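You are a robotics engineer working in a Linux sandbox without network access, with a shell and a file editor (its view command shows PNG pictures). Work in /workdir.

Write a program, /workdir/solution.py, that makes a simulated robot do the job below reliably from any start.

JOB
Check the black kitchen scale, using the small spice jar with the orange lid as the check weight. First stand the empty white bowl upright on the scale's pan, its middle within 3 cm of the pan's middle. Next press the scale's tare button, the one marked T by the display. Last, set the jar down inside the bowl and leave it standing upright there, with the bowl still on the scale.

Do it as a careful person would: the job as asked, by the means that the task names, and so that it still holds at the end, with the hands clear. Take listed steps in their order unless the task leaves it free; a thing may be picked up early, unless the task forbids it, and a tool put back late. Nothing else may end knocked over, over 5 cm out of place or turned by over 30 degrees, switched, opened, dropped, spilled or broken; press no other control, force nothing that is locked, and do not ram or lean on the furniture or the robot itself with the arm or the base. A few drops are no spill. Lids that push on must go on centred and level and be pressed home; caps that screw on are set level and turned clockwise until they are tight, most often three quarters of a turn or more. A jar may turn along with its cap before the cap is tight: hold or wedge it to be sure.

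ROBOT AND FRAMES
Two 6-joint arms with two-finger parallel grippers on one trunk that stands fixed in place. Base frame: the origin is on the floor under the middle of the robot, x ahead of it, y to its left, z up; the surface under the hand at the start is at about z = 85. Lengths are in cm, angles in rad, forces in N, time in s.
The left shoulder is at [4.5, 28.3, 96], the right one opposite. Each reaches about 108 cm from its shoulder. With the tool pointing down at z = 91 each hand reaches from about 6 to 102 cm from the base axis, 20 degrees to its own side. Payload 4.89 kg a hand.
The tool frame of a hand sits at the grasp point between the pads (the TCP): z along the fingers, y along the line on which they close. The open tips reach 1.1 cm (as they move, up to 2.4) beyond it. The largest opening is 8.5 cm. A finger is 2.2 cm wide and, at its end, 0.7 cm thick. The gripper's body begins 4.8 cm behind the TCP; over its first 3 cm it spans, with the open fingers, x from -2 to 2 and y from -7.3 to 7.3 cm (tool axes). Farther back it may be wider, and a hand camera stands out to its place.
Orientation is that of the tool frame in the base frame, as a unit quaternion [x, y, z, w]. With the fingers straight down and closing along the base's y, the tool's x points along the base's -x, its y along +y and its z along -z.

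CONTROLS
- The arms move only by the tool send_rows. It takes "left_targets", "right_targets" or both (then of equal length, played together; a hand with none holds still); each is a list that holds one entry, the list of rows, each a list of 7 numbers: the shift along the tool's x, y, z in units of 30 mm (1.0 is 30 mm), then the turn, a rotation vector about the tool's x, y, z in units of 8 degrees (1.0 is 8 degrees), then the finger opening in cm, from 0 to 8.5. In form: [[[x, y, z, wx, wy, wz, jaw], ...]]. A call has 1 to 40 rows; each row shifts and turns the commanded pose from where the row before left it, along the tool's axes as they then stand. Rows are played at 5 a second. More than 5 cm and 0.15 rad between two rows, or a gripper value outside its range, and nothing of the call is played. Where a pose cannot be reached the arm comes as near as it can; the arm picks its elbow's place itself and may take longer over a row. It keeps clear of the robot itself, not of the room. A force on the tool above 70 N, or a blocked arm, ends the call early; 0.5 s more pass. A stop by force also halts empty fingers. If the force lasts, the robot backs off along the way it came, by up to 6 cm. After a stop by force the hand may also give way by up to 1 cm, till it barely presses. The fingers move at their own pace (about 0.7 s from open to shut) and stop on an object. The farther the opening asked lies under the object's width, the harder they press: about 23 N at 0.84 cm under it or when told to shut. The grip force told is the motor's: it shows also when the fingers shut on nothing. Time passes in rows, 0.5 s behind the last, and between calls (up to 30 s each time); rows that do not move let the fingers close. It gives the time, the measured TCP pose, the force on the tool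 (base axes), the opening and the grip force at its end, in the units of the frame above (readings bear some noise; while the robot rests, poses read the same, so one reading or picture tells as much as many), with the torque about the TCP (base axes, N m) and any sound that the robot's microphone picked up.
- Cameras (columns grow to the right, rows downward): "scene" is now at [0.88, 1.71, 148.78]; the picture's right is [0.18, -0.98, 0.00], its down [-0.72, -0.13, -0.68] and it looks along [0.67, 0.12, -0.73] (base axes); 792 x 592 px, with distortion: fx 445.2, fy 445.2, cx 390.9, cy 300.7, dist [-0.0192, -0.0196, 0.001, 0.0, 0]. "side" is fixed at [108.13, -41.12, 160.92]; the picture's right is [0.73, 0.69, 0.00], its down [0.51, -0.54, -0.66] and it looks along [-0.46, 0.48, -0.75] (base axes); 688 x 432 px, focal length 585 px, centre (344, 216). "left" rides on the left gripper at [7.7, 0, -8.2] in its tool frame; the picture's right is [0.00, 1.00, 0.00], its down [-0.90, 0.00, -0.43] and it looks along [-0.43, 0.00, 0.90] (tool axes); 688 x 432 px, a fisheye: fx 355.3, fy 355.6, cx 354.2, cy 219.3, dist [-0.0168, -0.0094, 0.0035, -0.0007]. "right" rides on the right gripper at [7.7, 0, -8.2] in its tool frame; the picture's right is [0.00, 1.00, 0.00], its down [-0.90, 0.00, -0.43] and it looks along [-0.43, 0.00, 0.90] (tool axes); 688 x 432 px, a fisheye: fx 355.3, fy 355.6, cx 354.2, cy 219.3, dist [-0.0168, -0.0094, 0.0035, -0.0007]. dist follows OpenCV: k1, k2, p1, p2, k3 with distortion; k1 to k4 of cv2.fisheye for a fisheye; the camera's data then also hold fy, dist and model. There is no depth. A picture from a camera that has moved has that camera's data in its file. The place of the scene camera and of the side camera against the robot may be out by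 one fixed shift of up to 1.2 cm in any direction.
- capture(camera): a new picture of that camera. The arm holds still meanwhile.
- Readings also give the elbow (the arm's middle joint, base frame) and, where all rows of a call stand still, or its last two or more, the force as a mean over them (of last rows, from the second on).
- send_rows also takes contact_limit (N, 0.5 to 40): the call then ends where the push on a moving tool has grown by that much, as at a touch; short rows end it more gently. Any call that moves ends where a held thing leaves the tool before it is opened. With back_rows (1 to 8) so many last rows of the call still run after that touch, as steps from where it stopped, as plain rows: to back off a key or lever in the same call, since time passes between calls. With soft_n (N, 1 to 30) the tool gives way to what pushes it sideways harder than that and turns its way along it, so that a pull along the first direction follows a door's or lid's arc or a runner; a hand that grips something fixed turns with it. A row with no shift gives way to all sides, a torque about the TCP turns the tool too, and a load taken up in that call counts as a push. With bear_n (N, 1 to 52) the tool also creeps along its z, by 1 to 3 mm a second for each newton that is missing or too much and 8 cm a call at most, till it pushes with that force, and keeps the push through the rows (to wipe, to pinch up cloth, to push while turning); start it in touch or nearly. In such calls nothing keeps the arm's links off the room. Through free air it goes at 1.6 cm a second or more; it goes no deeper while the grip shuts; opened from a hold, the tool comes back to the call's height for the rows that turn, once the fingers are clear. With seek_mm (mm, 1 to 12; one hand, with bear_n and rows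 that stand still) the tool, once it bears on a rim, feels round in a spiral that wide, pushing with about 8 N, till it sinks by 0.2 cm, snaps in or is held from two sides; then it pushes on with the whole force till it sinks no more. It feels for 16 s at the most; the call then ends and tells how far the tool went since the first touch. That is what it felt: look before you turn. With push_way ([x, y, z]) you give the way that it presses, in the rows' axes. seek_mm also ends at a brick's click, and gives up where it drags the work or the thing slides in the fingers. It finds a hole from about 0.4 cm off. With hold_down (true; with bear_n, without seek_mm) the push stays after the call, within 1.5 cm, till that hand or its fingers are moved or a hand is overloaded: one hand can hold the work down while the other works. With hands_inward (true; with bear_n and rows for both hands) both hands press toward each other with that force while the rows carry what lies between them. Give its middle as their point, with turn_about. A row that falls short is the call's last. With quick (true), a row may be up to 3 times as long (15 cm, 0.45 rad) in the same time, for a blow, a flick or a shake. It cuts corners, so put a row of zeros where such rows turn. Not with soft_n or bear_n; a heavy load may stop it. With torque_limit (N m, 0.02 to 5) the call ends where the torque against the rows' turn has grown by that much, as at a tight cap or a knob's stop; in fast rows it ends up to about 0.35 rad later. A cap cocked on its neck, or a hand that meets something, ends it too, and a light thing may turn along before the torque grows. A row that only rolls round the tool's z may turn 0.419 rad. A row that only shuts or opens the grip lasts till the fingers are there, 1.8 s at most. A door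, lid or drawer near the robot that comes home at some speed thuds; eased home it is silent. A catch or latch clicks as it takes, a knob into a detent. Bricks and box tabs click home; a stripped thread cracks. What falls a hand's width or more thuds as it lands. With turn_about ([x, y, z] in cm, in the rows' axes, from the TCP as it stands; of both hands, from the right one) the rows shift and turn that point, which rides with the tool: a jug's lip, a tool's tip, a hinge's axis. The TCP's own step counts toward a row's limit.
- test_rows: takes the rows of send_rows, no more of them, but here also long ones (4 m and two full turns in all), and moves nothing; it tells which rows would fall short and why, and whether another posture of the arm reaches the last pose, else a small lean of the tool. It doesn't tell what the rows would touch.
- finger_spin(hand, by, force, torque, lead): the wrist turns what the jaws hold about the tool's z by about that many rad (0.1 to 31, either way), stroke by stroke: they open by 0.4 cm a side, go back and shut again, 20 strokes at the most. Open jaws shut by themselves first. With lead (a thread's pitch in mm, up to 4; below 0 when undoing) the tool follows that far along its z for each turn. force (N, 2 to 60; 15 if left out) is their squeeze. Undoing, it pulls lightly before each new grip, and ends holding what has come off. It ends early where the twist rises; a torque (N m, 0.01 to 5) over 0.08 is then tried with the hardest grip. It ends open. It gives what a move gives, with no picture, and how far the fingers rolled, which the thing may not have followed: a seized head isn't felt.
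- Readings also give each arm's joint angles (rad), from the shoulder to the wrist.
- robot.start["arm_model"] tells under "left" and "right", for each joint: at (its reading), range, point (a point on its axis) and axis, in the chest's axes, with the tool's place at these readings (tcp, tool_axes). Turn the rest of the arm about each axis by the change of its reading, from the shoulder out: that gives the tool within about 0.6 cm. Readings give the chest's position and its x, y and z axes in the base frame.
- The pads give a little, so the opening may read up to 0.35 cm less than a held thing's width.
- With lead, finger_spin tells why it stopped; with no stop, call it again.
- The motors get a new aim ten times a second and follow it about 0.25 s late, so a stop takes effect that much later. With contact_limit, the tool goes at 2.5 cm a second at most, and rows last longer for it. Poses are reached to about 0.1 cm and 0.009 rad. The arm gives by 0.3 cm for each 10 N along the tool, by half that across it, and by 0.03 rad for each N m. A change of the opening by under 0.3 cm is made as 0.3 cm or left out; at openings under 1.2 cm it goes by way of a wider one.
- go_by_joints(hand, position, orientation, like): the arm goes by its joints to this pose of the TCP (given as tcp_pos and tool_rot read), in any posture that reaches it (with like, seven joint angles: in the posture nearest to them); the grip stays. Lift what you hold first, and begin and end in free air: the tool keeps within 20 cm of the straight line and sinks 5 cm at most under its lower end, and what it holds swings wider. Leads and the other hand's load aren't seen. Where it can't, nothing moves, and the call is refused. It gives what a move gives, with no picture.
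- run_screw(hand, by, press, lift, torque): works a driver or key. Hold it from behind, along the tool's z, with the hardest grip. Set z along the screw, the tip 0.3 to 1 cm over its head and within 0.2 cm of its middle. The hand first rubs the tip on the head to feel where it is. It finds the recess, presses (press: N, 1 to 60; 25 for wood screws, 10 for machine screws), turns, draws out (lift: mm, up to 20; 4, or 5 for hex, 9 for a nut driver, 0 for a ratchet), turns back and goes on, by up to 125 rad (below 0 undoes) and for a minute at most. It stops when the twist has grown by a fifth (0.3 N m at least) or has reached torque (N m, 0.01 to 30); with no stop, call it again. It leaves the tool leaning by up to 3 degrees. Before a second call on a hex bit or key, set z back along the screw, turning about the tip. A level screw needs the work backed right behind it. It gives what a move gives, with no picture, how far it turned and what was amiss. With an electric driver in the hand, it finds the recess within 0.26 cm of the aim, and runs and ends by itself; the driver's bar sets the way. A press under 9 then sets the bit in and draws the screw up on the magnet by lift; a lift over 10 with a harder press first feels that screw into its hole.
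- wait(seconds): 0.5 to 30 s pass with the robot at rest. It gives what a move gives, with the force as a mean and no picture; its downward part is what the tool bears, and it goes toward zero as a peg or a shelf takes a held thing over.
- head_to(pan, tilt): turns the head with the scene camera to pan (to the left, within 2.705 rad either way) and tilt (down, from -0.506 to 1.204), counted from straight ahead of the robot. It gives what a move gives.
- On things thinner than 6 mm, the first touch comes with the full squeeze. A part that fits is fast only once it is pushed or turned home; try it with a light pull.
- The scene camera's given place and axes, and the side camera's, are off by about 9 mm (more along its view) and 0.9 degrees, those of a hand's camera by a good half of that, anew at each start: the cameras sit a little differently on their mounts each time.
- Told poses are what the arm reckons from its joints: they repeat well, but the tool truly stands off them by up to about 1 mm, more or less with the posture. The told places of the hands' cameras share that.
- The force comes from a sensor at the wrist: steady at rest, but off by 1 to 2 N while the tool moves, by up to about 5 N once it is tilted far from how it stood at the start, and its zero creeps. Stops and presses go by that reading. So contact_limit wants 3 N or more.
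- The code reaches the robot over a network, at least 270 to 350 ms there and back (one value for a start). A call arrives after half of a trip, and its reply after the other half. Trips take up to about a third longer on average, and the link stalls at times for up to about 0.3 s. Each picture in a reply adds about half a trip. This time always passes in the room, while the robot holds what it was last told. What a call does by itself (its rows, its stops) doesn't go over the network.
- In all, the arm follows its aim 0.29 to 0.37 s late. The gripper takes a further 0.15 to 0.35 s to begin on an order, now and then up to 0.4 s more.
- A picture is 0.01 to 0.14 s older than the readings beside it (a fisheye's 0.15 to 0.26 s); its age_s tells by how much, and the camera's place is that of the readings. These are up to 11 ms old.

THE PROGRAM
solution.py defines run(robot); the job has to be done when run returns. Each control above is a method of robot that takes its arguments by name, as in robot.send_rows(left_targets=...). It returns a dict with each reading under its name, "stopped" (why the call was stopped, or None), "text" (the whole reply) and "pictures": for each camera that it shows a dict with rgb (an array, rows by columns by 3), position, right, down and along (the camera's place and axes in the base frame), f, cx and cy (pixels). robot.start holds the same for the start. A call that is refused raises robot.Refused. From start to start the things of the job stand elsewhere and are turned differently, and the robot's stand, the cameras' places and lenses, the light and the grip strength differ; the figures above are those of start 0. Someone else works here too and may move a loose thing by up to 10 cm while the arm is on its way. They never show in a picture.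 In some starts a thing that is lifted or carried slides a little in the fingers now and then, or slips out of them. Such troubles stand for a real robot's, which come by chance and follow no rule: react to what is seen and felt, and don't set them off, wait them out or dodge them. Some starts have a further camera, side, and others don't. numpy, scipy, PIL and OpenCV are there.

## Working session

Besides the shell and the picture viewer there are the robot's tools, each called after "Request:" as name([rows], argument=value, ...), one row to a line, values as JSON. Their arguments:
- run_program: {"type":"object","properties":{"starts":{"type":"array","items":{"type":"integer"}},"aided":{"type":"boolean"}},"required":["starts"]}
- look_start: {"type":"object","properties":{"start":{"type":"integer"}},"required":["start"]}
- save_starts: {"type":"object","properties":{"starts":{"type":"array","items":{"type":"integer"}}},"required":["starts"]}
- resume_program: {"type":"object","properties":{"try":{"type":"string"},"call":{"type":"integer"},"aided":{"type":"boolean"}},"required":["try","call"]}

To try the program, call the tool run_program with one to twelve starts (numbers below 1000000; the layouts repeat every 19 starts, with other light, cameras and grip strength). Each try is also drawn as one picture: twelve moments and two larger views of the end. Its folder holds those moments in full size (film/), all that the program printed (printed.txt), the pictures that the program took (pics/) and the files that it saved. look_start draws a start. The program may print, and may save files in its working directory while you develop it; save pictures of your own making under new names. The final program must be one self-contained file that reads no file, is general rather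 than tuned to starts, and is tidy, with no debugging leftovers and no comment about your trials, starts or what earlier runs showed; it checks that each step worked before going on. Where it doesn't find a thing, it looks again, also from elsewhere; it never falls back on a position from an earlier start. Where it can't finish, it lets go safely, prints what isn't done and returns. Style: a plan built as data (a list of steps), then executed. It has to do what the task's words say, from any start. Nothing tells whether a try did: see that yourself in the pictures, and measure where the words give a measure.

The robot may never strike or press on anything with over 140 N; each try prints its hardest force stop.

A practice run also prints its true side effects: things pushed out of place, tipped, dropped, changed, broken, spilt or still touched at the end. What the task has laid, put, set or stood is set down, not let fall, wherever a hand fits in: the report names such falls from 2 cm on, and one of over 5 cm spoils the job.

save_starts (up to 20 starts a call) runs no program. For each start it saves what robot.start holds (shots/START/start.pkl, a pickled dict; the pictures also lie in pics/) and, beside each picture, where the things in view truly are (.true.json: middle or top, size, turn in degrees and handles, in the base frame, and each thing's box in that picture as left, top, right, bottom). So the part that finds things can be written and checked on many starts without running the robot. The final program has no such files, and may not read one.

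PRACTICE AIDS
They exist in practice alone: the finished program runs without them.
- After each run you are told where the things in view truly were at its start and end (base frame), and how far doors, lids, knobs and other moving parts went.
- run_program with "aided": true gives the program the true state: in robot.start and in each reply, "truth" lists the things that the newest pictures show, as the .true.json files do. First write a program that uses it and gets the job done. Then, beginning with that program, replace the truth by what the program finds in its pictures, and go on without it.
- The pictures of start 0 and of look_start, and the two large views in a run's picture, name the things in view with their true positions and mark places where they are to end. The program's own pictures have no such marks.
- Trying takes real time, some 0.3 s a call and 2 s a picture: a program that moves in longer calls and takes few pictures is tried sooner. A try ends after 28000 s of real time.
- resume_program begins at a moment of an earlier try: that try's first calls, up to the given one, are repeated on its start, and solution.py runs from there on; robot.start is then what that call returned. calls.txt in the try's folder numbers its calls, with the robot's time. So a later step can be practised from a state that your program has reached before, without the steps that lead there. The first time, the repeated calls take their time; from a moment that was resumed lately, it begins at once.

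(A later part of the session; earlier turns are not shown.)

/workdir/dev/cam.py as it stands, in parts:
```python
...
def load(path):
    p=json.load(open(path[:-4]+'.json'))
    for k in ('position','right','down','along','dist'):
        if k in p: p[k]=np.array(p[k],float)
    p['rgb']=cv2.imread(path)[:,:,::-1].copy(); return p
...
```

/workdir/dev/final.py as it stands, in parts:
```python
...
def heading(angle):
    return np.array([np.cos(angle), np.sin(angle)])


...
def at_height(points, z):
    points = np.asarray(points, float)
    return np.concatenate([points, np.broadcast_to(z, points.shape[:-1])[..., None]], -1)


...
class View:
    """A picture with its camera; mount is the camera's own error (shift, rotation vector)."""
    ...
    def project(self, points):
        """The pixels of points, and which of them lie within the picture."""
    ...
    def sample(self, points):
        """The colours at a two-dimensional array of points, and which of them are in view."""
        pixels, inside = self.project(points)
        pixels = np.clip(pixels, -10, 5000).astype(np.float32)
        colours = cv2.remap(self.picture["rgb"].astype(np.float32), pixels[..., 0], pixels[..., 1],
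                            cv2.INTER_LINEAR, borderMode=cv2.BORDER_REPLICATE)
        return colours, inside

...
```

View /tmp/a.png

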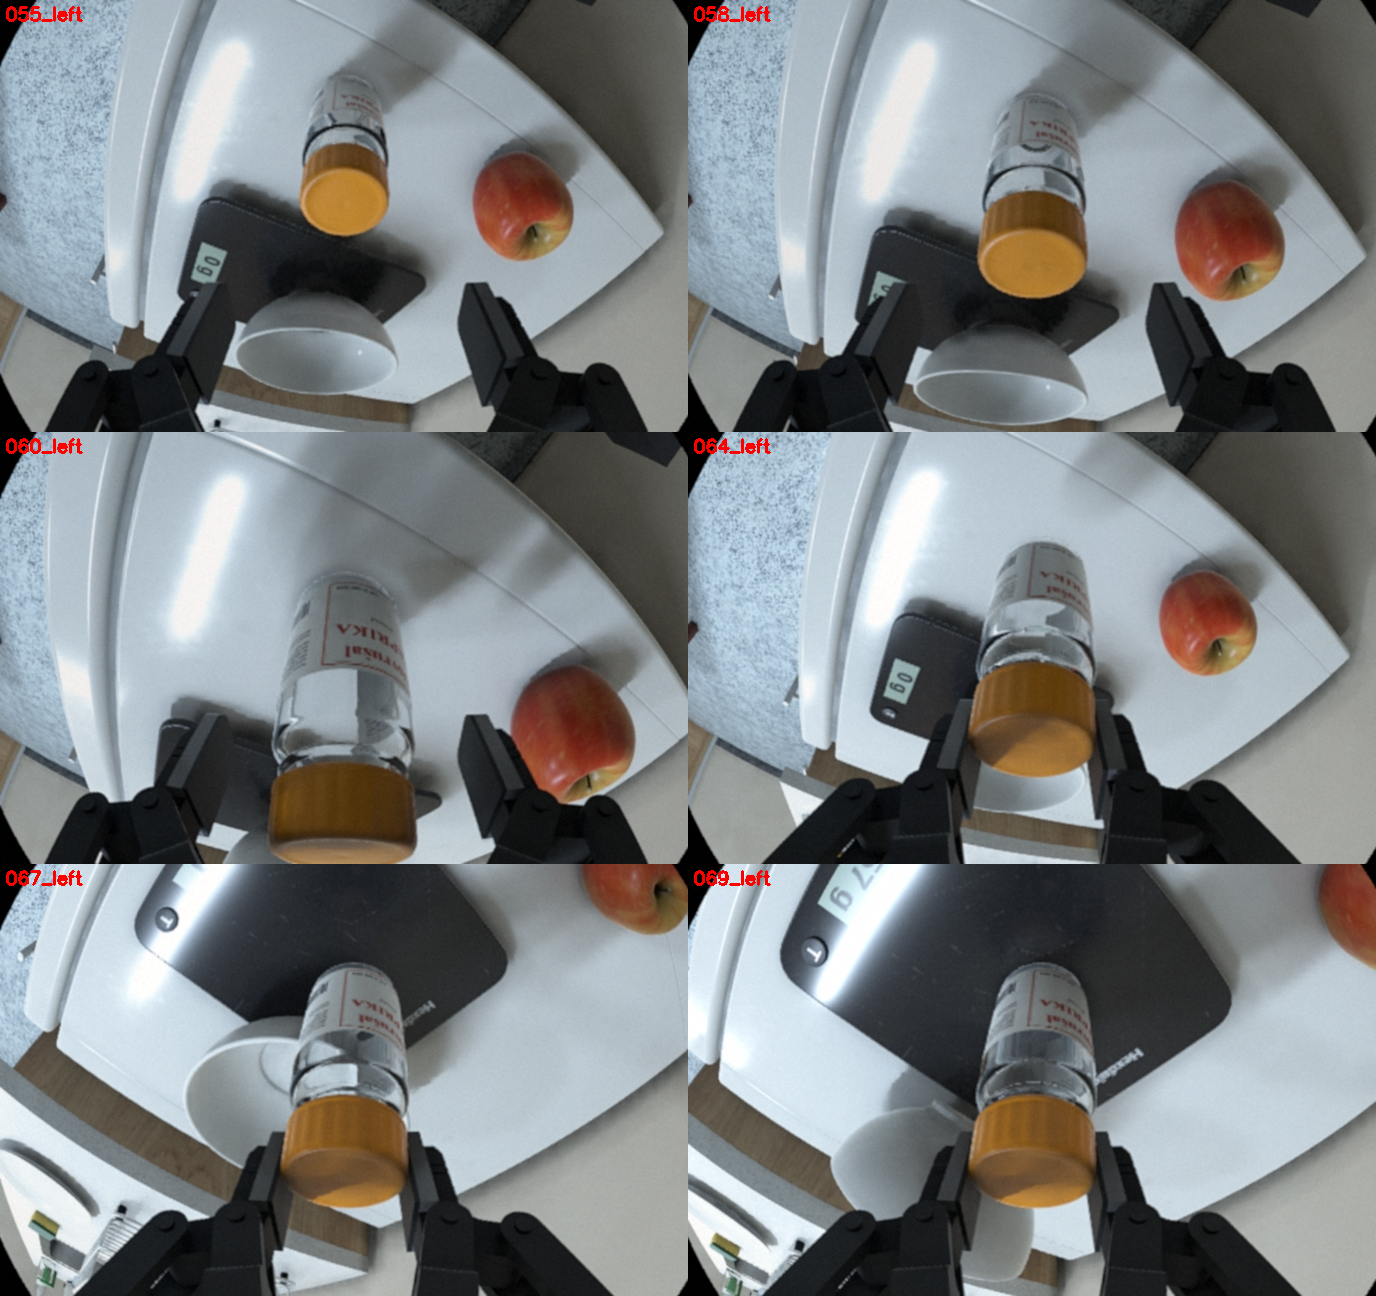

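```bash
cd /workdir/runs && awk '/plan carry the bowl/{f=1} /plan press/{f=0} f' 005_start9/trace.txt | cut -c1-230 | head -70
```

```text
    plan carry the bowl right [4.45, 4.45, -1, 4.3] costs [0.8, 0.2]
  #3 t8.4 l n11 cl [41.62, 47.33, 116.98] F [0.2, 0.4, -0.5] T [-0.03, 0.01, -0.02] op 8.51 0.0 j 1.799 -0.003  
  #4 t12.5 r n15 cl [71.83, 5.12, 106.92] F [0.2, -0.1, 0.1] T [0.01, 0.05, 0.01] op 8.51 0.1 j 0.59 -1.03  
  #5 cap right [('cereal', [92.1, -5.0, 88.4], 0), ('spice ', [52.0, 6.1, 90.0], 0)]
    spot scale r14 [74.99  6.3  -0.79] score 0.91 err 0.79
  #6 t18.0 r n19 cl [73.66, 7.05, 104.05] F [0.0, 0.0, 0.0] T [0.02, 0.02, 0.01] op 8.51 0.1 j 0.483 1.018  
  #7 cap right [('cereal', [92.1, -5.0, 88.4], 0), ('spice ', [52.0, 6.1, 90.0], 0)]
    spot scale r14 [74.12  5.82 -0.79] score 0.82 err 0.49
  #8 t21.9 r n11 cl [70.82, 4.32, 109.74] F [0.2, 0.4, -0.2] T [-0.06, 0.05, 0.01] op 8.51 0.1 j 0.585 0.005  
  #9 cap right [('cereal', [92.1, -5.0, 88.4], 0), ('spice ', [52.0, 6.1, 90.0], 0)]
    spot scale r14 [74.66  5.77 -0.79] score 0.90 err 0.70
    fit_mount [array([ 0.473, -0.071, -0.393, -0.004,  0.004,  0.002]), array([74.353,  6.295, -0.791]), 0.019]
  #10 t25.2 r n8 cl [85.05, -5.48, 108.1] F [-0.5, 0.0, 0.3] T [0.04, -0.02, 0.02] op 8.51 0.1 j 0.616 -0.002  
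  #11 cap right [('cereal', [92.1, -5.0, 88.4], 0), ('spice ', [52.0, 6.1, 90.0], 0)]
    spot bowl r14 [92.38 -5.04] score 0.93 err 0.28
    plan carry the bowl right [4.45, 4.45, -1, 4.3] costs [0.9, 0.2]
  #12 t30.7 r n14 cl [89.67, -15.07, 98.31] F [0.7, 0.8, 0.6] T [-0.07, 0.07, 0.07] op 4.51 0.1 j 0.813 0.33  
  #13 cap right [('cereal', [92.1, -5.0, 88.4], 0), ('spice ', [52.0, 6.1, 90.0], 0)]
    spot bowl r13 [92.46 -4.93] score 0.78 err 0.37
  #14 t33.9 r n8 cl4.0 [90.21, -13.56, 95.15] F [0.3, 0.4, 0.0] T [0.01, 0.02, 0.05] op 4.51 0.0 j 0.824 0.358  
  #15 cap right [('cereal', [92.1, -5.0, 88.4], 0), ('spice ', [52.0, 6.1, 90.0], 0)]
    spot bowl r13 [92.52 -4.89] score 0.73 err 0.43
  #16 t37.4 r n10 cl4.0 [90.69, -11.67, 91.11] F [0.6, 0.2, 0.1] T [0.03, 0.07, 0.05] op 4.51 0.0 j 0.819 0.374  
  #17 cap right [('cereal', [92.1, -5.0, 88.4], 0), ('spice ', [52.0, 6.1, 90.0], 0)]
    spot bowl r13 [92.65 -4.77] score 0.63 err 0.60
  #18 t41.2 r n3 cl [90.67, -11.65, 91.14] F [0.3, 0.5, -0.1] T [-0.25, 0.08, 0.03] op 1.09 20.8 j 0.813 0.374  
  #19 t44.6 r n7 cl [90.76, -11.7, 95.37] F [0.3, 0.6, -3.7] T [-0.23, 0.06, 0.04] op 1.09 20.7 j 0.766 0.382  
  #20 cap right [('cereal', [92.7, -4.2, 93.6], 7), ('spice ', [52.0, 6.1, 90.0], 0)]
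  #21 t49.7 r n18 cl [73.71, 0.8, 95.44] F [0.5, 0.3, -3.1] T [-0.23, 0.11, 0.07] op 1.04 20.9 j 1.33 0.585  
  #22 cap right [('cereal', [75.7, 8.4, 93.4], 8), ('spice ', [52.0, 6.1, 90.0], 0)]
  #23 t53.9 r n15 cl4.0 [73.84, 0.89, 92.72] F [1.2, 0.6, -1.4] T [-0.23, 0.09, 0.05] op 0.99 20.5 j 1.347 0.593  stopped in row 15 (right hand): the force on the tool changed by as much as was asked; the commanded pose now lies o
  #24 cap right [('cereal', [75.9, 8.5, 90.6], 8), ('spice ', [52.0, 6.1, 90.0], 0)]
  #25 t56.5 r n3 cl [73.83, 0.92, 92.72] F [0.3, 0.2, -0.2] T [0.04, 0.02, 0.05] op 3.47 0.0 j 1.346 0.593  
  #26 t58.9 r n7 cl [73.19, -1.71, 98.11] F [0.5, 0.8, -0.6] T [0.0, 0.06, 0.03] op 3.47 0.0 j 1.347 0.557  
  #27 t63.2 r n16 cl [70.33, 4.97, 108.23] F [0.2, 0.1, 0.1] T [0.05, 0.04, 0.04] op 8.48 0.0 j 1.035 0.0  
  #28 cap right [('cereal', [75.9, 9.0, 90.2], 0), ('spice ', [52.0, 6.1, 90.0], 0)]
    spot bowl r14 [76.08  8.99] score 0.76 err 0.18
stand the bowl on the pan: the check failed
    plan carry the bowl right [4.97, 4.97, -1, 4.3] costs [0.0, 0.0]
  #29 t66.0 r n3 cl [70.89, 6.36, 108.09] F [0.1, -0.2, -0.1] T [0.08, 0.02, 0.05] op 8.48 0.1 j 0.977 0.003  
  #30 cap right [('cereal', [75.9, 9.0, 90.2], 0), ('spice ', [52.0, 6.1, 90.0], 0)]
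    spot bowl r14 [76.08  8.99] score 0.83 err 0.18
    plan carry the bowl right [4.97, 4.97, -1, 4.3] costs [0.0, 0.0]
  #31 t70.8 r n11 cl [78.85, -1.18, 100.09] F [1.1, 1.0, 0.2] T [-0.13, 0.09, 0.11] op 4.48 0.0 j 0.805 -0.052  
  #32 cap right [('cereal', [75.9, 9.0, 90.2], 0), ('spice ', [52.0, 6.1, 90.0], 0)]
    spot bowl r13 [76.14  9.13] score 0.69 err 0.28
  #33 t74.0 r n8 cl4.0 [78.48, 0.53, 96.89] F [1.4, 0.7, 0.0] T [-0.08, 0.12, 0.14] op 4.48 0.1 j 0.862 -0.023  
  #34 cap right [('cereal', [75.9, 9.0, 90.2], 0), ('spice ', [52.0, 6.1, 90.0], 0)]
    spot bowl r13 [76.18  9.21] score 0.69 err 0.35
  #35 t77.4 r n9 cl4.0 [77.95, 2.5, 92.88] F [1.5, 0.9, 0.0] T [-0.11, 0.12, 0.13] op 4.48 0.1 j 0.913 0.007  
  #36 cap right [('cereal', [75.9, 9.0, 90.2], 0), ('spice ', [52.0, 6.1, 90.0], 0)]
    spot bowl r13 [76.23  9.37] score 0.57 err 0.49
  #37 t80.1 r n3 cl [77.93, 2.51, 92.78] F [1.2, 0.5, -0.1] T [-0.28, 0.04, 0.09] op 1.2 20.5 j 0.908 0.01  
  #38 t82.0 r n4 cl [78.0, 2.45, 95.52] F [1.3, 1.2, -4.2] T [-0.34, 0.08, 0.12] op 1.2 20.7 j 0.876 -0.005  
  #39 cap right [('cereal', [76.0, 9.8, 94.0], 8), ('spice ', [52.0, 6.1, 90.0], 0)]
  #40 t84.7 r n6 cl [77.4, 0.81, 95.39] F [1.5, 1.4, -3.3] T [-0.4, 0.09, 0.14] op 1.2 21.0 j 0.934 -0.014  
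  #41 cap right [('cereal', [75.5, 8.2, 93.8], 8), ('spice ', [52.0, 6.1, 90.0], 0)]
  #42 t89.2 r n14 cl4.0 [77.45, 0.79, 92.19] F [1.4, 1.5, -2.2] T [-0.32, 0.09, 0.11] op 1.2 20.7 j 0.979 -0.014  stopped in row 14 (right hand): the force on the tool changed by as much as was asked; the commanded pose now lies o
  #43 cap right [('cereal', [75.5, 8.2, 90.6], 8), ('spice ', [52.0, 6.1, 90.0], 0)]
  #44 t91.9 r n3 cl [77.45, 0.79, 92.19] F [1.1, 0.8, -0.3] T [-0.07, 0.11, 0.11] op 3.47 0.0 j 0.977 -0.014  
  #45 t94.3 r n7 cl [78.09, -1.78, 97.53] F [1.0, 1.2, -0.7] T [-0.13, 0.09, 0.09] op 3.47 0.0 j 0.915 -0.052  
  #46 t97.6 r n11 cl [70.41, 4.95, 108.16] F [0.1, -0.1, -0.3] T [0.08, 0.02, 0.04] op 8.51 0.0 j 1.03 -0.005  
  #47 cap right [('cereal', [75.5, 8.6, 90.2], 0), ('spice ', [52.0, 6.1, 90.0], 0)]
    spot bowl r14 [75.66  8.61] score 0.82 err 0.16
Done: stand the bowl on the pan
```

```bash
cd /workdir/runs && for s in 1 2 4 5 6 7 8 10 11; do echo == $s; awk '/plan carry the bowl/{f=1} /plan press/{f=0} f' 005_start$s/trace.txt | tail -14 | head -11 | cut -c1-190; done | head -120
```

```text
== 1
    spot bowl r13 [69.7  -7.75] score 0.55 err 0.74
  #23 t54.4 r n3 cl [67.75, -14.65, 91.08] F [-0.3, -0.2, 0.1] T [-0.17, 0.0, 0.02] op 1.06 35.0 j 1.754 0.354  
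  #24 t57.8 r n7 cl [67.83, -14.74, 95.42] F [0.1, -0.7, -2.9] T [-0.12, 0.06, 0.04] op 1.06 34.4 j 1.71 0.351  
  #25 cap right [('cereal', [69.8, -7.4, 94.1], 8), ('spice ', [56.0, 15.9, 90.0], 0)]
  #26 t64.4 r n24 cl [82.58, 9.63, 95.29] F [-0.5, -0.7, -3.4] T [-0.1, -0.03, 0.01] op 1.06 35.0 j 0.754 0.668  
  #27 cap right [('cereal', [84.6, 16.9, 93.9], 8), ('spice ', [56.0, 15.9, 90.0], 0)]
  #28 t69.0 r n14 cl4.0 [82.51, 9.74, 92.03] F [-0.7, -0.5, -0.9] T [-0.13, -0.01, 0.03] op 1.06 34.8 j 0.796 0.67  
  #29 cap right [('cereal', [84.5, 17.0, 90.6], 8), ('spice ', [56.0, 15.9, 90.0], 0)]
  #30 t71.8 r n3 cl [82.54, 9.79, 91.93] F [0.0, -0.1, 0.6] T [0.02, -0.02, 0.04] op 3.46 0.1 j 0.794 0.67  
  #31 t74.2 r n7 cl [81.83, 7.2, 97.33] F [-0.2, 0.0, -0.1] T [0.06, -0.04, 0.02] op 3.46 0.1 j 0.831 0.642  
  #32 t79.2 r n19 cl [75.85, 11.79, 106.24] F [0.4, -0.1, -0.4] T [0.04, 0.02, 0.03] op 8.48 0.1 j 0.986 0.0  
== 2
    spot bowl r13 [72.96 47.36] score 0.63 err 0.51
  #18 t42.6 l n3 cl [72.84, 40.3, 91.12] F [0.1, 0.1, 1.0] T [-0.29, -0.01, 0.0] op 1.13 39.6 j 1.527 -0.017  
  #19 t46.0 l n7 cl [72.96, 40.32, 95.4] F [0.1, 0.1, -2.1] T [-0.32, -0.01, -0.01] op 1.04 40.2 j 1.47 -0.01  
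  #20 cap left [('cereal', [73.0, 48.2, 93.5], 9), ('spice ', [34.0, 42.1, 90.0], 0)]
  #21 t51.1 l n18 cl [53.06, 41.43, 95.25] F [0.6, 0.7, -1.7] T [-0.38, 0.07, 0.06] op 1.04 39.6 j 2.065 -0.045  
  #22 cap left [('cereal', [53.1, 49.2, 93.3], 8), ('spice ', [34.0, 42.1, 90.0], 0)]
  #23 t55.3 l n14 cl4.0 [53.11, 41.32, 92.64] F [-0.2, -0.1, -0.3] T [-0.24, -0.04, 0.01] op 1.04 39.7 j 2.101 -0.054  stopped in row 14 (left hand): the force on the tool changed by as much
  #24 cap left [('cereal', [53.2, 49.2, 90.7], 8), ('spice ', [34.0, 42.1, 90.0], 0)]
  #25 t57.9 l n3 cl [53.12, 41.32, 92.64] F [-0.6, -0.1, 1.0] T [-0.02, -0.11, -0.01] op 3.48 0.0 j 2.101 -0.056  
  #26 t60.1 l n6 cl [53.06, 38.71, 98.0] F [-0.1, 0.4, 1.0] T [-0.08, -0.04, -0.01] op 3.48 0.1 j 2.005 0.007  
  #27 t63.8 l n13 cl [47.93, 46.05, 108.2] F [-0.1, -0.4, -0.5] T [0.07, -0.04, -0.02] op 8.53 0.0 j 2.087 -0.002  
== 4
    spot bowl r13 [73.58 -6.84] score 0.64 err 0.59
  #22 t55.0 l n3 cl [68.55, -11.8, 91.15] F [-1.1, 0.3, 0.3] T [-0.2, 0.13, -0.06] op 1.21 44.9 j 0.93 -0.127  
  #23 t58.3 l n7 cl [68.43, -11.88, 95.38] F [-1.5, -0.4, -2.2] T [-0.17, 0.1, -0.03] op 1.21 44.7 j 0.857 -0.112  
  #24 cap left [('cereal', [73.8, -6.4, 93.9], 8), ('spice ', [72.9, 28.5, 90.0], 0)]
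  #25 t64.5 l n24 cl [80.89, 13.05, 95.33] F [-1.7, -0.5, -2.4] T [-0.12, 0.04, -0.05] op 1.21 44.7 j 1.173 -0.515  
  #26 cap left [('cereal', [86.3, 18.5, 93.8], 8), ('spice ', [72.9, 28.5, 90.0], 0)]
  #27 t69.0 l n14 cl4.0 [80.96, 13.01, 92.16] F [-1.4, -0.4, -0.3] T [-0.06, -0.05, -0.06] op 1.21 44.9 j 1.197 -0.504  stopped in row 14 (left hand): the force on the tool changed by as muc
  #28 cap left [('cereal', [86.3, 18.5, 90.6], 8), ('spice ', [72.9, 28.5, 90.0], 0)]
  #29 t71.7 l n3 cl [80.96, 13.01, 92.17] F [-0.7, -0.1, 0.5] T [0.0, 0.0, -0.01] op 3.52 0.0 j 1.189 -0.504  
  #30 t74.1 l n7 cl [79.04, 11.13, 97.53] F [-2.3, -0.1, 0.5] T [0.0, -0.22, -0.1] op 3.52 0.1 j 1.154 -0.469  
  #31 t78.1 l n15 cl [80.18, 18.63, 108.22] F [-0.9, -0.9, 0.6] T [0.14, -0.04, 0.01] op 8.48 0.2 j 1.114 0.003  
== 5
    spot bowl r13 [89.94 -5.72] score 0.47 err 0.57
  #20 t45.5 r n3 cl [87.89, -12.62, 91.06] F [0.6, -0.4, -1.0] T [-0.1, 0.13, 0.04] op 1.19 30.2 j 0.979 0.368  
  #21 t48.7 r n7 cl [87.89, -12.68, 95.41] F [-0.8, -0.3, -4.5] T [-0.11, -0.07, -0.07] op 1.19 30.8 j 0.942 0.367  
  #22 cap right [('cereal', [89.9, -5.3, 93.8], 8), ('spice ', [58.7, -3.1, 90.0], 0)]
  #23 t53.7 r n18 cl [75.76, 2.77, 95.5] F [0.1, -0.1, -3.6] T [-0.15, 0.07, 0.0] op 1.19 31.2 j 1.215 0.604  
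  #24 cap right [('cereal', [77.7, 10.2, 93.9], 8), ('spice ', [58.7, -3.1, 90.0], 0)]
  #25 t58.1 r n15 cl4.0 [75.81, 2.87, 92.23] F [-0.2, -0.3, -2.8] T [-0.11, 0.01, -0.04] op 1.19 31.4 j 1.251 0.604  stopped in row 15 (right hand): the force on the tool changed by as much 
  #26 cap right [('cereal', [77.8, 10.3, 90.6], 8), ('spice ', [58.7, -3.1, 90.0], 0)]
  #27 t60.4 r n3 cl [75.82, 2.9, 92.25] F [-0.5, -1.3, 0.3] T [0.19, -0.06, -0.02] op 3.57 0.2 j 1.246 0.604  
  #28 t62.5 r n6 cl [75.11, 0.32, 97.65] F [0.0, -0.6, -0.6] T [0.17, 0.0, -0.03] op 3.57 0.1 j 1.258 0.572  
  #29 t66.5 r n15 cl [72.37, 7.13, 108.13] F [-0.9, -0.9, -1.4] T [0.15, -0.16, 0.0] op 8.53 0.1 j 0.895 0.005  
== 6
    spot bowl r13 [ 78.7 -16.8] score 0.61 err 0.29
  #23 t50.7 r n3 cl [78.58, -23.88, 91.15] F [0.4, 0.3, -0.5] T [-0.28, 0.07, 0.03] op 1.08 34.7 j 1.335 -0.089  
  #24 t54.0 r n7 cl [78.54, -23.94, 95.48] F [0.4, 0.2, -3.9] T [-0.26, 0.06, 0.02] op 1.08 34.4 j 1.29 -0.099  
  #25 cap right [('cereal', [78.7, -16.4, 93.9], 8), ('spice ', [43.8, 3.3, 90.0], 0)]
  #26 t59.1 r n18 cl [69.94, -10.64, 95.24] F [0.5, 0.5, -4.1] T [-0.28, 0.07, 0.04] op 1.08 34.7 j 1.513 0.124  
  #27 cap right [('cereal', [70.1, -3.1, 93.5], 7), ('spice ', [43.8, 3.3, 90.0], 0)]
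  #28 t63.5 r n14 cl4.0 [69.87, -10.68, 92.29] F [0.1, 0.4, -3.1] T [-0.22, 0.05, 0.03] op 1.08 34.4 j 1.552 0.122  stopped in row 14 (right hand): the force on the tool changed by as much a
  #29 cap right [('cereal', [70.0, -3.1, 90.6], 7), ('spice ', [43.8, 3.3, 90.0], 0)]
  #30 t66.1 r n3 cl [69.87, -10.68, 92.29] F [0.4, 0.8, -0.4] T [-0.11, 0.08, 0.03] op 3.52 0.1 j 1.55 0.122  
  #31 t68.5 r n7 cl [69.84, -13.36, 97.71] F [0.6, 0.7, -0.8] T [-0.06, 0.11, 0.03] op 3.52 0.0 j 1.51 0.077  
  #32 t71.6 r n10 cl [68.46, -4.12, 109.1] F [0.3, -0.2, -0.3] T [0.01, 0.05, 0.0] op 8.52 0.0 j 0.976 -0.002  
== 7
    spot bowl r13 [ 86.78 -11.84] score 0.46 err 1.57
  #18 t39.7 r n3 cl [86.78, -18.5, 91.12] F [1.2, 0.5, 0.3] T [-0.38, 0.13, 0.06] op 1.16 30.6 j 0.951 -0.005  
  #19 t42.9 r n7 cl [86.77, -18.52, 95.37] F [1.3, -0.1, -3.1] T [-0.29, 0.14, 0.06] op 1.16 30.4 j 0.894 -0.009  
  #20 cap right [('cereal', [86.6, -10.7, 93.4], 7), ('spice ', [56.3, 13.7, 90.0], 0)]
  #21 t48.2 r n19 cl [73.26, -1.79, 95.56] F [0.7, 0.0, -3.0] T [-0.3, 0.07, 0.02] op 1.16 30.6 j 1.288 0.257  
  #22 cap right [('cereal', [73.1, 6.0, 93.5], 7), ('spice ', [56.3, 13.7, 90.0], 0)]
  #23 t52.6 r n15 cl4.0 [73.26, -1.77, 92.63] F [1.1, 0.4, -2.5] T [-0.31, 0.07, 0.02] op 1.16 31.0 j 1.321 0.257  stopped in row 15 (right hand): the force on the tool changed by as much as
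  #24 cap right [('cereal', [73.1, 6.0, 90.6], 7), ('spice ', [56.3, 13.7, 90.0], 0)]
  #25 t55.3 r n3 cl [73.27, -1.77, 92.63] F [1.2, 0.7, 0.3] T [-0.13, 0.14, 0.06] op 3.48 0.1 j 1.318 0.246  
  #26 t57.5 r n6 cl [73.29, -4.49, 98.01] F [1.4, 0.8, 0.1] T [-0.13, 0.16, 0.07] op 3.48 0.1 j 1.29 0.206  
  #27 t60.7 r n11 cl [71.94, 4.52, 109.02] F [0.5, 0.1, -0.3] T [-0.02, 0.06, 0.01] op 8.48 0.1 j 0.525 0.005  
== 8
    spot bowl r13 [82.61 -9.61] score 0.57 err 0.50
  #25 t57.1 r n3 cl [82.52, -16.71, 91.16] F [-1.7, -0.7, -0.1] T [-0.12, -0.17, -0.11] op 1.09 44.0 j 1.14 0.017  
  #26 t60.4 r n7 cl [82.54, -16.74, 95.36] F [-0.7, -0.8, -3.5] T [-0.1, -0.05, -0.06] op 1.09 44.1 j 1.091 0.023  
  #27 cap right [('cereal', [82.7, -9.2, 93.8], 8), ('spice ', [53.8, 19.6, 90.0], 0)]
  #28 t65.5 r n18 cl [75.49, 0.58, 95.43] F [-0.6, -1.6, -2.6] T [-0.05, -0.07, -0.04] op 1.09 43.9 j 1.166 0.279  
  #29 cap right [('cereal', [75.6, 8.1, 93.9], 8), ('spice ', [53.8, 19.6, 90.0], 0)]
  #30 t70.2 r n15 cl4.0 [75.56, 0.65, 92.21] F [-0.3, -0.4, -0.7] T [-0.09, -0.02, 0.0] op 1.09 44.3 j 1.197 0.281  stopped in row 15 (right hand): the force on the tool changed by as much a
  #31 cap right [('cereal', [75.7, 8.2, 90.6], 7), ('spice ', [53.8, 19.6, 90.0], 0)]
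  #32 t72.8 r n3 cl [75.56, 0.65, 92.22] F [-1.1, -1.7, 0.6] T [0.21, -0.11, -0.08] op 3.52 0.1 j 1.196 0.279  
  #33 t75.1 r n6 cl [75.61, -2.03, 97.54] F [-1.0, -1.0, 0.3] T [0.13, -0.12, -0.09] op 3.52 0.1 j 1.173 0.241  
  #34 t78.8 r n13 cl [70.58, 5.19, 108.25] F [-0.5, -1.1, -0.3] T [0.18, -0.08, 0.04] op 8.52 0.0 j 1.011 0.007  
== 10
    spot bowl r13 [ 78.57 -17.73] score 0.63 err 0.24
  #18 t39.4 r n3 cl [78.52, -24.78, 91.09] F [0.1, 0.4, -0.8] T [-0.27, 0.01, 0.0] op 1.08 35.8 j 1.349 -0.096  
  #19 t42.5 r n7 cl [78.4, -24.93, 95.44] F [0.2, 0.6, -4.4] T [-0.23, 0.0, 0.0] op 1.08 35.4 j 1.302 -0.115  
  #20 cap right [('cereal', [78.2, -17.3, 93.8], 8), ('spice ', [58.1, 8.7, 90.0], 0)]
  #21 t47.8 r n19 cl [69.53, -5.35, 95.36] F [0.6, 0.1, -3.6] T [-0.21, 0.04, 0.03] op 1.08 35.6 j 1.468 0.209  
  #22 cap right [('cereal', [69.4, 2.3, 93.7], 7), ('spice ', [58.1, 8.7, 90.0], 0)]
  #23 t52.2 r n14 cl4.0 [69.66, -5.32, 92.3] F [-0.1, 1.0, -2.8] T [-0.31, -0.02, 0.0] op 1.08 35.9 j 1.489 0.209  stopped in row 14 (right hand): the force on the tool changed by as much as
  #24 cap right [('cereal', [69.5, 2.3, 90.6], 7), ('spice ', [58.1, 8.7, 90.0], 0)]
  #25 t54.9 r n3 cl [69.66, -5.32, 92.3] F [-0.1, 1.0, -0.4] T [-0.09, -0.02, -0.02] op 3.52 0.1 j 1.489 0.209  
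  #26 t57.2 r n7 cl [69.71, -8.01, 97.73] F [0.5, 0.3, -1.0] T [0.02, 0.06, -0.01] op 3.52 0.2 j 1.454 0.166  
  #27 t60.4 r n11 cl [68.26, 1.26, 109.02] F [-0.2, -0.4, -0.2] T [0.06, -0.04, -0.01] op 8.53 0.1 j 0.836 0.003  
== 11
    spot bowl r13 [ 82.01 -15.21] score 0.58 err 0.45
  #25 t52.4 r n3 cl [81.9, -22.3, 91.11] F [1.3, -0.7, 0.8] T [-0.21, 0.2, 0.07] op 1.04 32.1 j 1.199 -0.065  
  #26 t55.6 r n7 cl [81.89, -22.36, 95.33] F [1.3, -0.9, -2.9] T [-0.16, 0.18, 0.08] op 1.04 31.9 j 1.147 -0.068  
  #27 cap right [('cereal', [81.8, -14.4, 93.3], 8), ('spice ', [62.3, 8.7, 90.0], 0)]
  #28 t60.6 r n18 cl [73.58, -7.22, 95.49] F [1.1, -0.8, -3.3] T [-0.14, 0.15, 0.07] op 1.04 32.2 j 1.351 0.169  
  #29 cap right [('cereal', [73.5, 0.7, 93.4], 8), ('spice ', [62.3, 8.7, 90.0], 0)]
  #30 t64.8 r n15 cl4.0 [73.49, -7.33, 92.7] F [1.3, -0.7, -2.0] T [-0.14, 0.18, 0.11] op 1.04 31.8 j 1.386 0.168  stopped in row 14 (right hand): the force on the tool changed by as much as
  #31 cap right [('cereal', [73.4, 0.6, 90.7], 9), ('spice ', [62.3, 8.7, 90.0], 0)]
  #32 t67.3 r n3 cl [73.49, -7.33, 92.69] F [1.8, -0.9, 0.6] T [0.07, 0.2, 0.13] op 3.47 0.0 j 1.386 0.168  
  #33 t69.4 r n6 cl [73.52, -10.04, 98.07] F [1.4, 0.4, 0.1] T [-0.05, 0.2, 0.09] op 3.47 0.0 j 1.349 0.126  
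  #34 t72.5 r n11 cl [71.94, -0.65, 109.07] F [0.6, 0.0, 0.3] T [0.02, 0.08, 0.0] op 8.48 0.1 j 0.73 0.005  
```

```bash
cd /workdir/dev && cat cam.py m.py && cat > rd.py <<'E'
"""recorded captures of a try"""
import glob, os, pickle, re, sys, numpy as np
from cam import load
def caps(run):
    rec = pickle.load(open(run + '/rec.pkl', 'rb'))
    files = sorted((f for f in glob.glob(run + '/pics/*.png') if not os.path.basename(f).startswith('000')), key=lambda f: int(os.path.basename(f).split('_')[0]))
    cs = [r for r in rec if r['kind'] == 'cap']
    for c, f in zip(cs, files): c['file'] = f
    return cs, [r for r in rec if r['kind'] == 'spot']
E
cat > t3.py <<'E'
from rd import *
import final as F, cv2
tiles=[]
for s in (1,2,4,5,7,10):
    cs, sp = caps(f'../runs/005_start{s}')
    js=[x for x in sp if x['name']=='jar' and x['cap'] is not None and x['reach']<20][:4]
    row=[]
    for x in js:
        c=cs[x['cap']]; p=load(c['file']); v=F.View(p,c['mount'][c['cam']])
        lid=np.array(c['truth']['lid']['centre'])
        a=np.linspace(0,2*np.pi,24,endpoint=False)
        px,_=v.project(lid); r=int(1.95/np.linalg.norm(lid-v.position)*355*1.9)
        M=np.array([[150/r,0,150-px[0]*150/r],[0,150/r,150-px[1]*150/r]])
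        im=cv2.warpAffine(p['rgb'],M,(300,300),flags=cv2.INTER_CUBIC)
        for z in (93.5,95.3):
            q,_=v.project(F.at_height(lid[:2]+1.95*F.heading(a).T,z))
            for u in q@M[:,:2].T+M[:,2]: cv2.circle(im,(int(u[0]),int(u[1])),1,(0,0,255),-1)
        row.append(im)
    tiles.append(np.hstack(row))
cv2.imwrite('/tmp/a.png',np.vstack(tiles[:5])[...,::-1])
E
python3 t3.py
```

```text
import numpy as np, cv2, json
def load(path):
    p=json.load(open(path[:-4]+'.json'))
    for k in ('position','right','down','along','dist'):
        if k in p: p[k]=np.array(p[k],float)
    p['rgb']=cv2.imread(path)[:,:,::-1].copy(); return p
def project(p,P):
    d=np.asarray(P,float)-p['position']
    x,y,z=d@p['right'],d@p['down'],d@p['along']
    k=p.get('dist'); fy=p.get('fy',p['f'])
    if p.get('model')=='fisheye':
        r=np.hypot(x,y)+1e-9; t=np.arctan2(r,z); t2=t*t
        s=t*(1+t2*(k[0]+t2*(k[1]+t2*(k[2]+t2*k[3]))))/r; x,y=x*s,y*s
    else:
        x,y=x/z,y/z
        if k is not None:
            r2=x*x+y*y; s=1+r2*(k[0]+r2*(k[1]+r2*k[4]))
            x,y=x*s+2*k[2]*x*y+k[3]*(r2+2*x*x),y*s+k[2]*(r2+2*y*y)+2*k[3]*x*y
    return np.stack([p['f']*x+p['cx'],fy*y+p['cy']],-1)
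def circ(c,r,z,n=60):
    a=np.linspace(0,2*np.pi,n); return np.c_[c[0]+r*np.cos(a),c[1]+r*np.sin(a),np.full(n,z)]
def draw(im,p,P,col,sc=1):
    for q in project(p,P): cv2.circle(im,(int(round((q[0]+.5)*sc-.5)),int(round((q[1]+.5)*sc-.5))),1,col,-1)
import sys,cv2,numpy as np,glob,os
# usage: m.py out cols scale files...
out,n,sc=sys.argv[1],int(sys.argv[2]),float(sys.argv[3])
g=[]
for f in sys.argv[4:]:
    i=cv2.imread(f); i=cv2.resize(i,(int(688*sc),int(432*sc)),interpolation=cv2.INTER_AREA)
    cv2.putText(i,os.path.basename(f)[:-4],(5,20),0,.6,(0,0,255),2); g.append(i)
while len(g)%n: g.append(np.zeros_like(g[0]))
cv2.imwrite(out,np.vstack([np.hstack(g[k:k+n]) for k in range(0,len(g),n)]))
```

View /tmp/a.png

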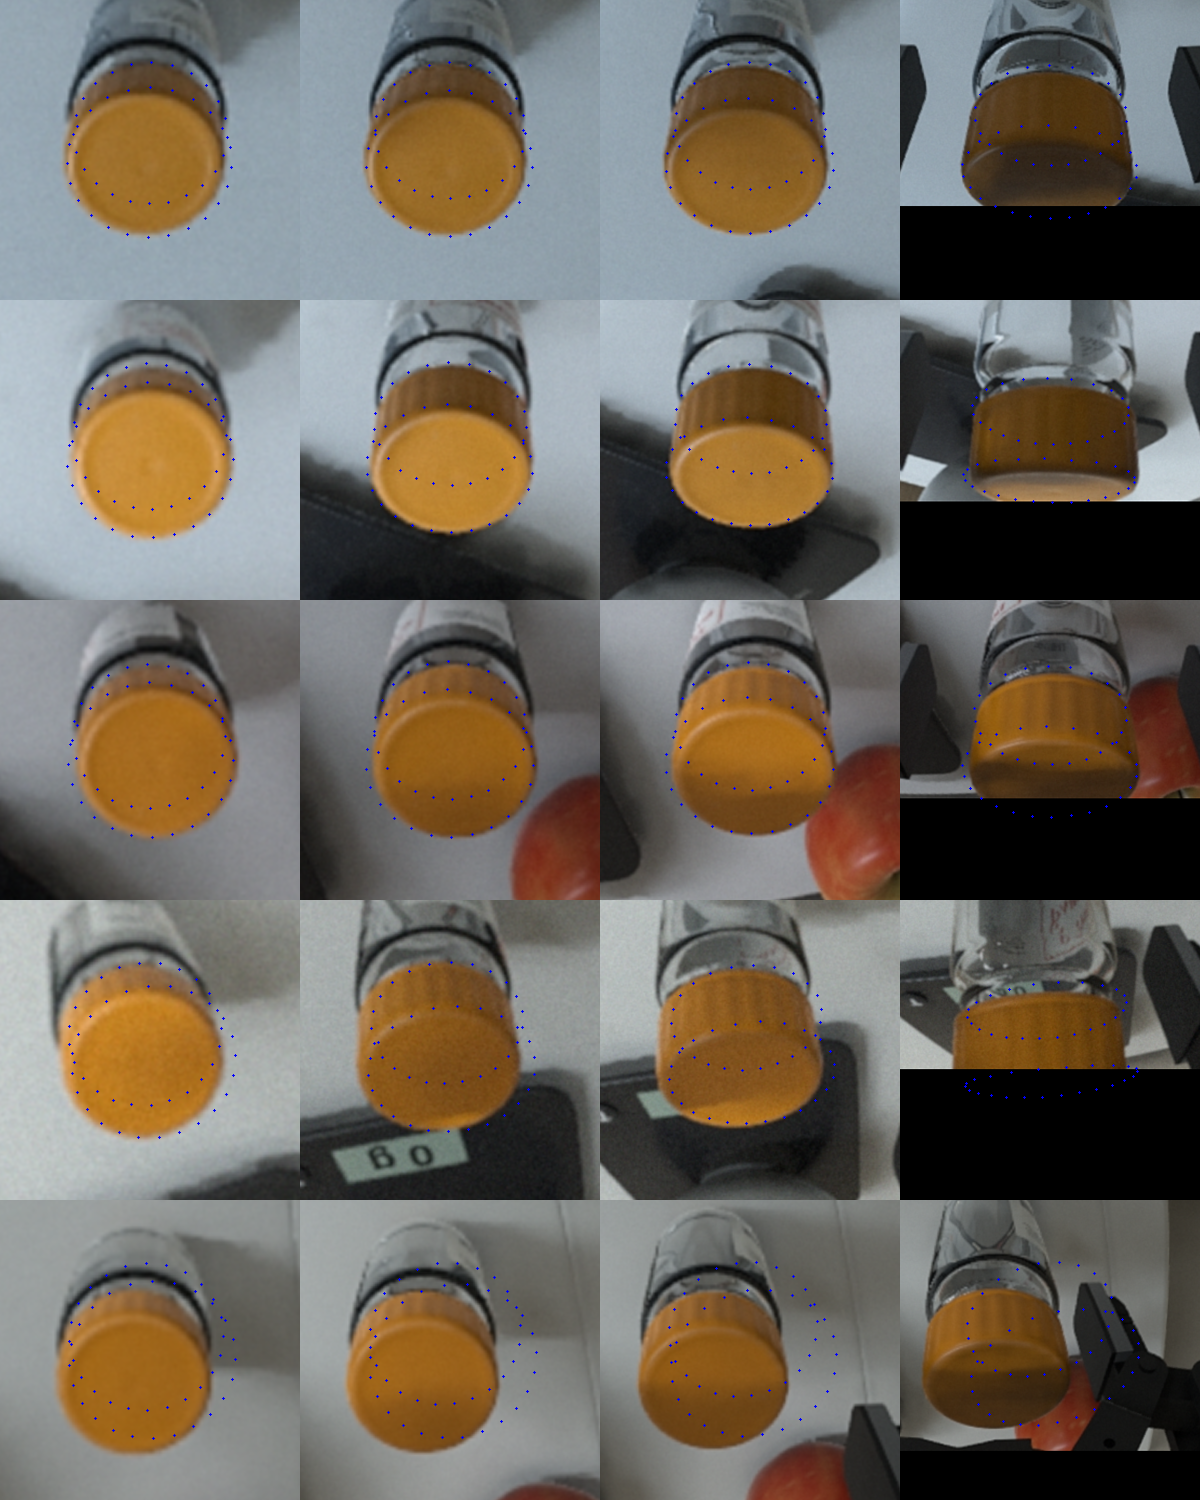

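```bash
cd /workdir/runs && head -32 005_start7/trace.txt | cut -c1-200; grep -h fit_mount 005_*/trace.txt; grep "spot jar" 005_start7/trace.txt
```

```text
  #1 cap left [('cereal', [85.7, -10.7, 88.4], 0), ('spice ', [56.3, 13.7, 90.0], 0)]
  #2 cap right [('cereal', [85.7, -10.7, 88.4], 0), ('spice ', [56.3, 13.7, 90.0], 0)]
    spot scale r80 [71.88  3.02 -0.78] score 0.69 err 0.69
    spot scale r80 [71.38  2.13 -0.8 ] score 0.60 err 1.47
    spot scale r80 [71.83  3.74 -0.77] score 0.62 err 0.36
    spot scale r80 [70.88  4.87 -0.78] score 0.81 err 1.41
    spot bowl r42 [ 86.93 -11.72] score 0.76 err 1.60
    spot bowl r42 [ 84.51 -11.9 ] score 0.88 err 1.69
    spot bowl r42 [61.11 21.97] score 0.37 err 40.89
    spot bowl r42 [85.23 -9.67] score 0.94 err 1.13
    spot jar r42 [56.32 13.45] score 0.97 err 0.25
    spot jar r42 [56.24 11.71] score 0.72 err 1.99
    spot jar r42 [56.8  13.45] score 0.96 err 0.56
    spot jar r42 [55.37 15.16] score 0.94 err 1.73
Done: find the scale, the bowl and the jar
    plan carry the bowl right [4.71, 4.71, -1, 4.3] costs [0.7, 0.0]
  #3 t8.1 l n9 cl [41.57, 36.65, 116.96] F [0.5, -0.2, -0.6] T [0.04, 0.06, -0.01] op 8.52 0.0 j 1.798 -0.005  
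  #4 t12.1 r n15 cl [70.6, 2.25, 106.81] F [-0.3, -0.1, -0.2] T [0.01, -0.04, 0.01] op 8.52 0.0 j 0.764 -1.025  
  #5 cap right [('cereal', [85.7, -10.7, 88.4], 0), ('spice ', [56.3, 13.7, 90.0], 0)]
    spot scale r14 [72.73  3.44 -0.8 ] score 0.71 err 1.24
  #6 t17.6 r n19 cl [71.39, 4.26, 104.1] F [-0.1, 0.1, -0.1] T [0.0, -0.02, 0.01] op 8.52 0.1 j 0.738 1.011  
  #7 cap right [('cereal', [85.7, -10.7, 88.4], 0), ('spice ', [56.3, 13.7, 90.0], 0)]
    spot scale r14 [71.15  3.84 -0.78] score 0.68 err 0.42
  #8 t21.5 r n11 cl [67.89, 2.26, 109.67] F [0.4, 0.3, -0.4] T [-0.05, 0.06, 0.01] op 8.52 0.0 j 0.812 0.0  
  #9 cap right [('cereal', [85.7, -10.7, 88.4], 0), ('spice ', [56.3, 13.7, 90.0], 0)]
    spot scale r14 [71.69  3.47 -0.78] score 0.78 err 0.23
    fit_mount [array([-0.36 ,  0.521, -0.154, -0.002,  0.009,  0.157]), array([71.893,  4.124, -0.928]), 0.078]
  #10 t24.8 r n8 cl [79.48, -11.07, 108.07] F [-0.4, 0.9, -0.4] T [-0.1, -0.05, -0.05] op 8.52 0.0 j 1.031 0.003  
  #11 cap right [('cereal', [85.7, -10.7, 88.4], 0), ('spice ', [56.3, 13.7, 90.0], 0)]
    spot bowl r14 [ 85.97 -10.78] score 0.69 err 0.28
    plan carry the bowl right [4.71, 4.71, -1, 4.3] costs [0.5, 0.0]
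  #12 t29.8 r n11 cl [85.98, -21.29, 98.31] F [0.9, 0.2, 0.9] T [-0.12, 0.1, 0.04] op 4.52 0.0 j 0.895 -0.051  
    fit_mount [array([ 0.339, -0.317, -1.035,  0.005,  0.003,  0.004]), array([82.992, 15.181, -0.789]), 0.021]
    fit_mount [array([ 0.382, -0.095, -0.011, -0.01 , -0.005, -0.   ]), array([82.834, 14.948, -0.789]), 0.021]
    fit_mount [array([ 0.232, -0.09 , -0.265, -0.008,  0.007,  0.012]), array([68.337,  0.378, -0.787]), 0.018]
    fit_mount [array([ 0.15 ,  0.151,  0.286, -0.001,  0.006,  0.   ]), array([72.222, -1.53 , -0.789]), 0.02]
    fit_mount [array([ 0.409, -0.098, -0.204, -0.002, -0.   ,  0.   ]), array([53.112, 46.548,  0.001]), 0.026]
    fit_mount [array([ 0.122, -0.249,  0.029, -0.004,  0.002,  0.015]), array([84.57 , 16.717, -0.808]), 0.028]
    fit_mount [array([-0.926, -0.463,  0.7  , -0.001, -0.   ,  0.004]), array([76.352,  8.237, -0.775]), 0.023]
    fit_mount [array([ 0.103,  0.465,  0.563, -0.   ,  0.009,  0.001]), array([68.591, -4.988, -0.781]), 0.021]
    fit_mount [array([-0.36 ,  0.521, -0.154, -0.002,  0.009,  0.157]), array([71.893,  4.124, -0.928]), 0.078]
    fit_mount [array([ 0.259,  0.246,  0.294,  0.001, -0.002,  0.003]), array([74.296,  6.348, -0.802]), 0.021]
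    fit_mount [array([ 0.473, -0.071, -0.393, -0.004,  0.004,  0.002]), array([74.353,  6.295, -0.791]), 0.019]
    spot jar r42 [56.32 13.45] score 0.97 err 0.25
    spot jar r42 [56.24 11.71] score 0.72 err 1.99
    spot jar r42 [56.8  13.45] score 0.96 err 0.56
    spot jar r42 [55.37 15.16] score 0.94 err 1.73
    spot jar r14 [57.04 13.67] score 1.00 err 0.74
    spot jar r13 [57.17 13.33] score 1.00 err 0.94
    spot jar r13 [57.31 13.14] score 0.95 err 1.16
    spot jar r13 [57.41 12.79] score 0.78 err 1.44
```

```bash
cd /workdir/dev && cat > t4.py <<'E'
from rd import *
import final as F, cv2
rows=[]
for s in (1,2,4,5,6,8,9,10,11):
    cs, sp = caps(f'../runs/005_start{s}')
    js=[x for x in sp if x['name']=='bowl' and x['cap'] is not None and x['reach']<20]
    for x in (js[0],js[-2],js[-1]):
        c=cs[x['cap']]; p=load(c['file']); v=F.View(p,c['mount'][c['cam']])
        b=np.array(c['truth']['cereal bowl']['centre'])
        a=np.linspace(0,2*np.pi,400,endpoint=False); r=np.linspace(6.2,8.6,48)
        pts=F.at_height(b[:2]+r[:,None,None]*F.heading(a).T[None],b[2]+3.4)
        im,ins=v.sample(pts); im=np.clip((im-np.median(im))*2.5+128,0,255).astype(np.uint8)
        im[24,::8]=(255,0,0); im[-1]=(0,0,255)
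        rows.append(im)
g=np.vstack([np.hstack(rows[k:k+3]) for k in range(0,len(rows),3)])
cv2.imwrite('/tmp/a.png',cv2.resize(g,None,fx=1.2,fy=2)[...,::-1])
E
python3 t4.py
```

```text
(no output)
```

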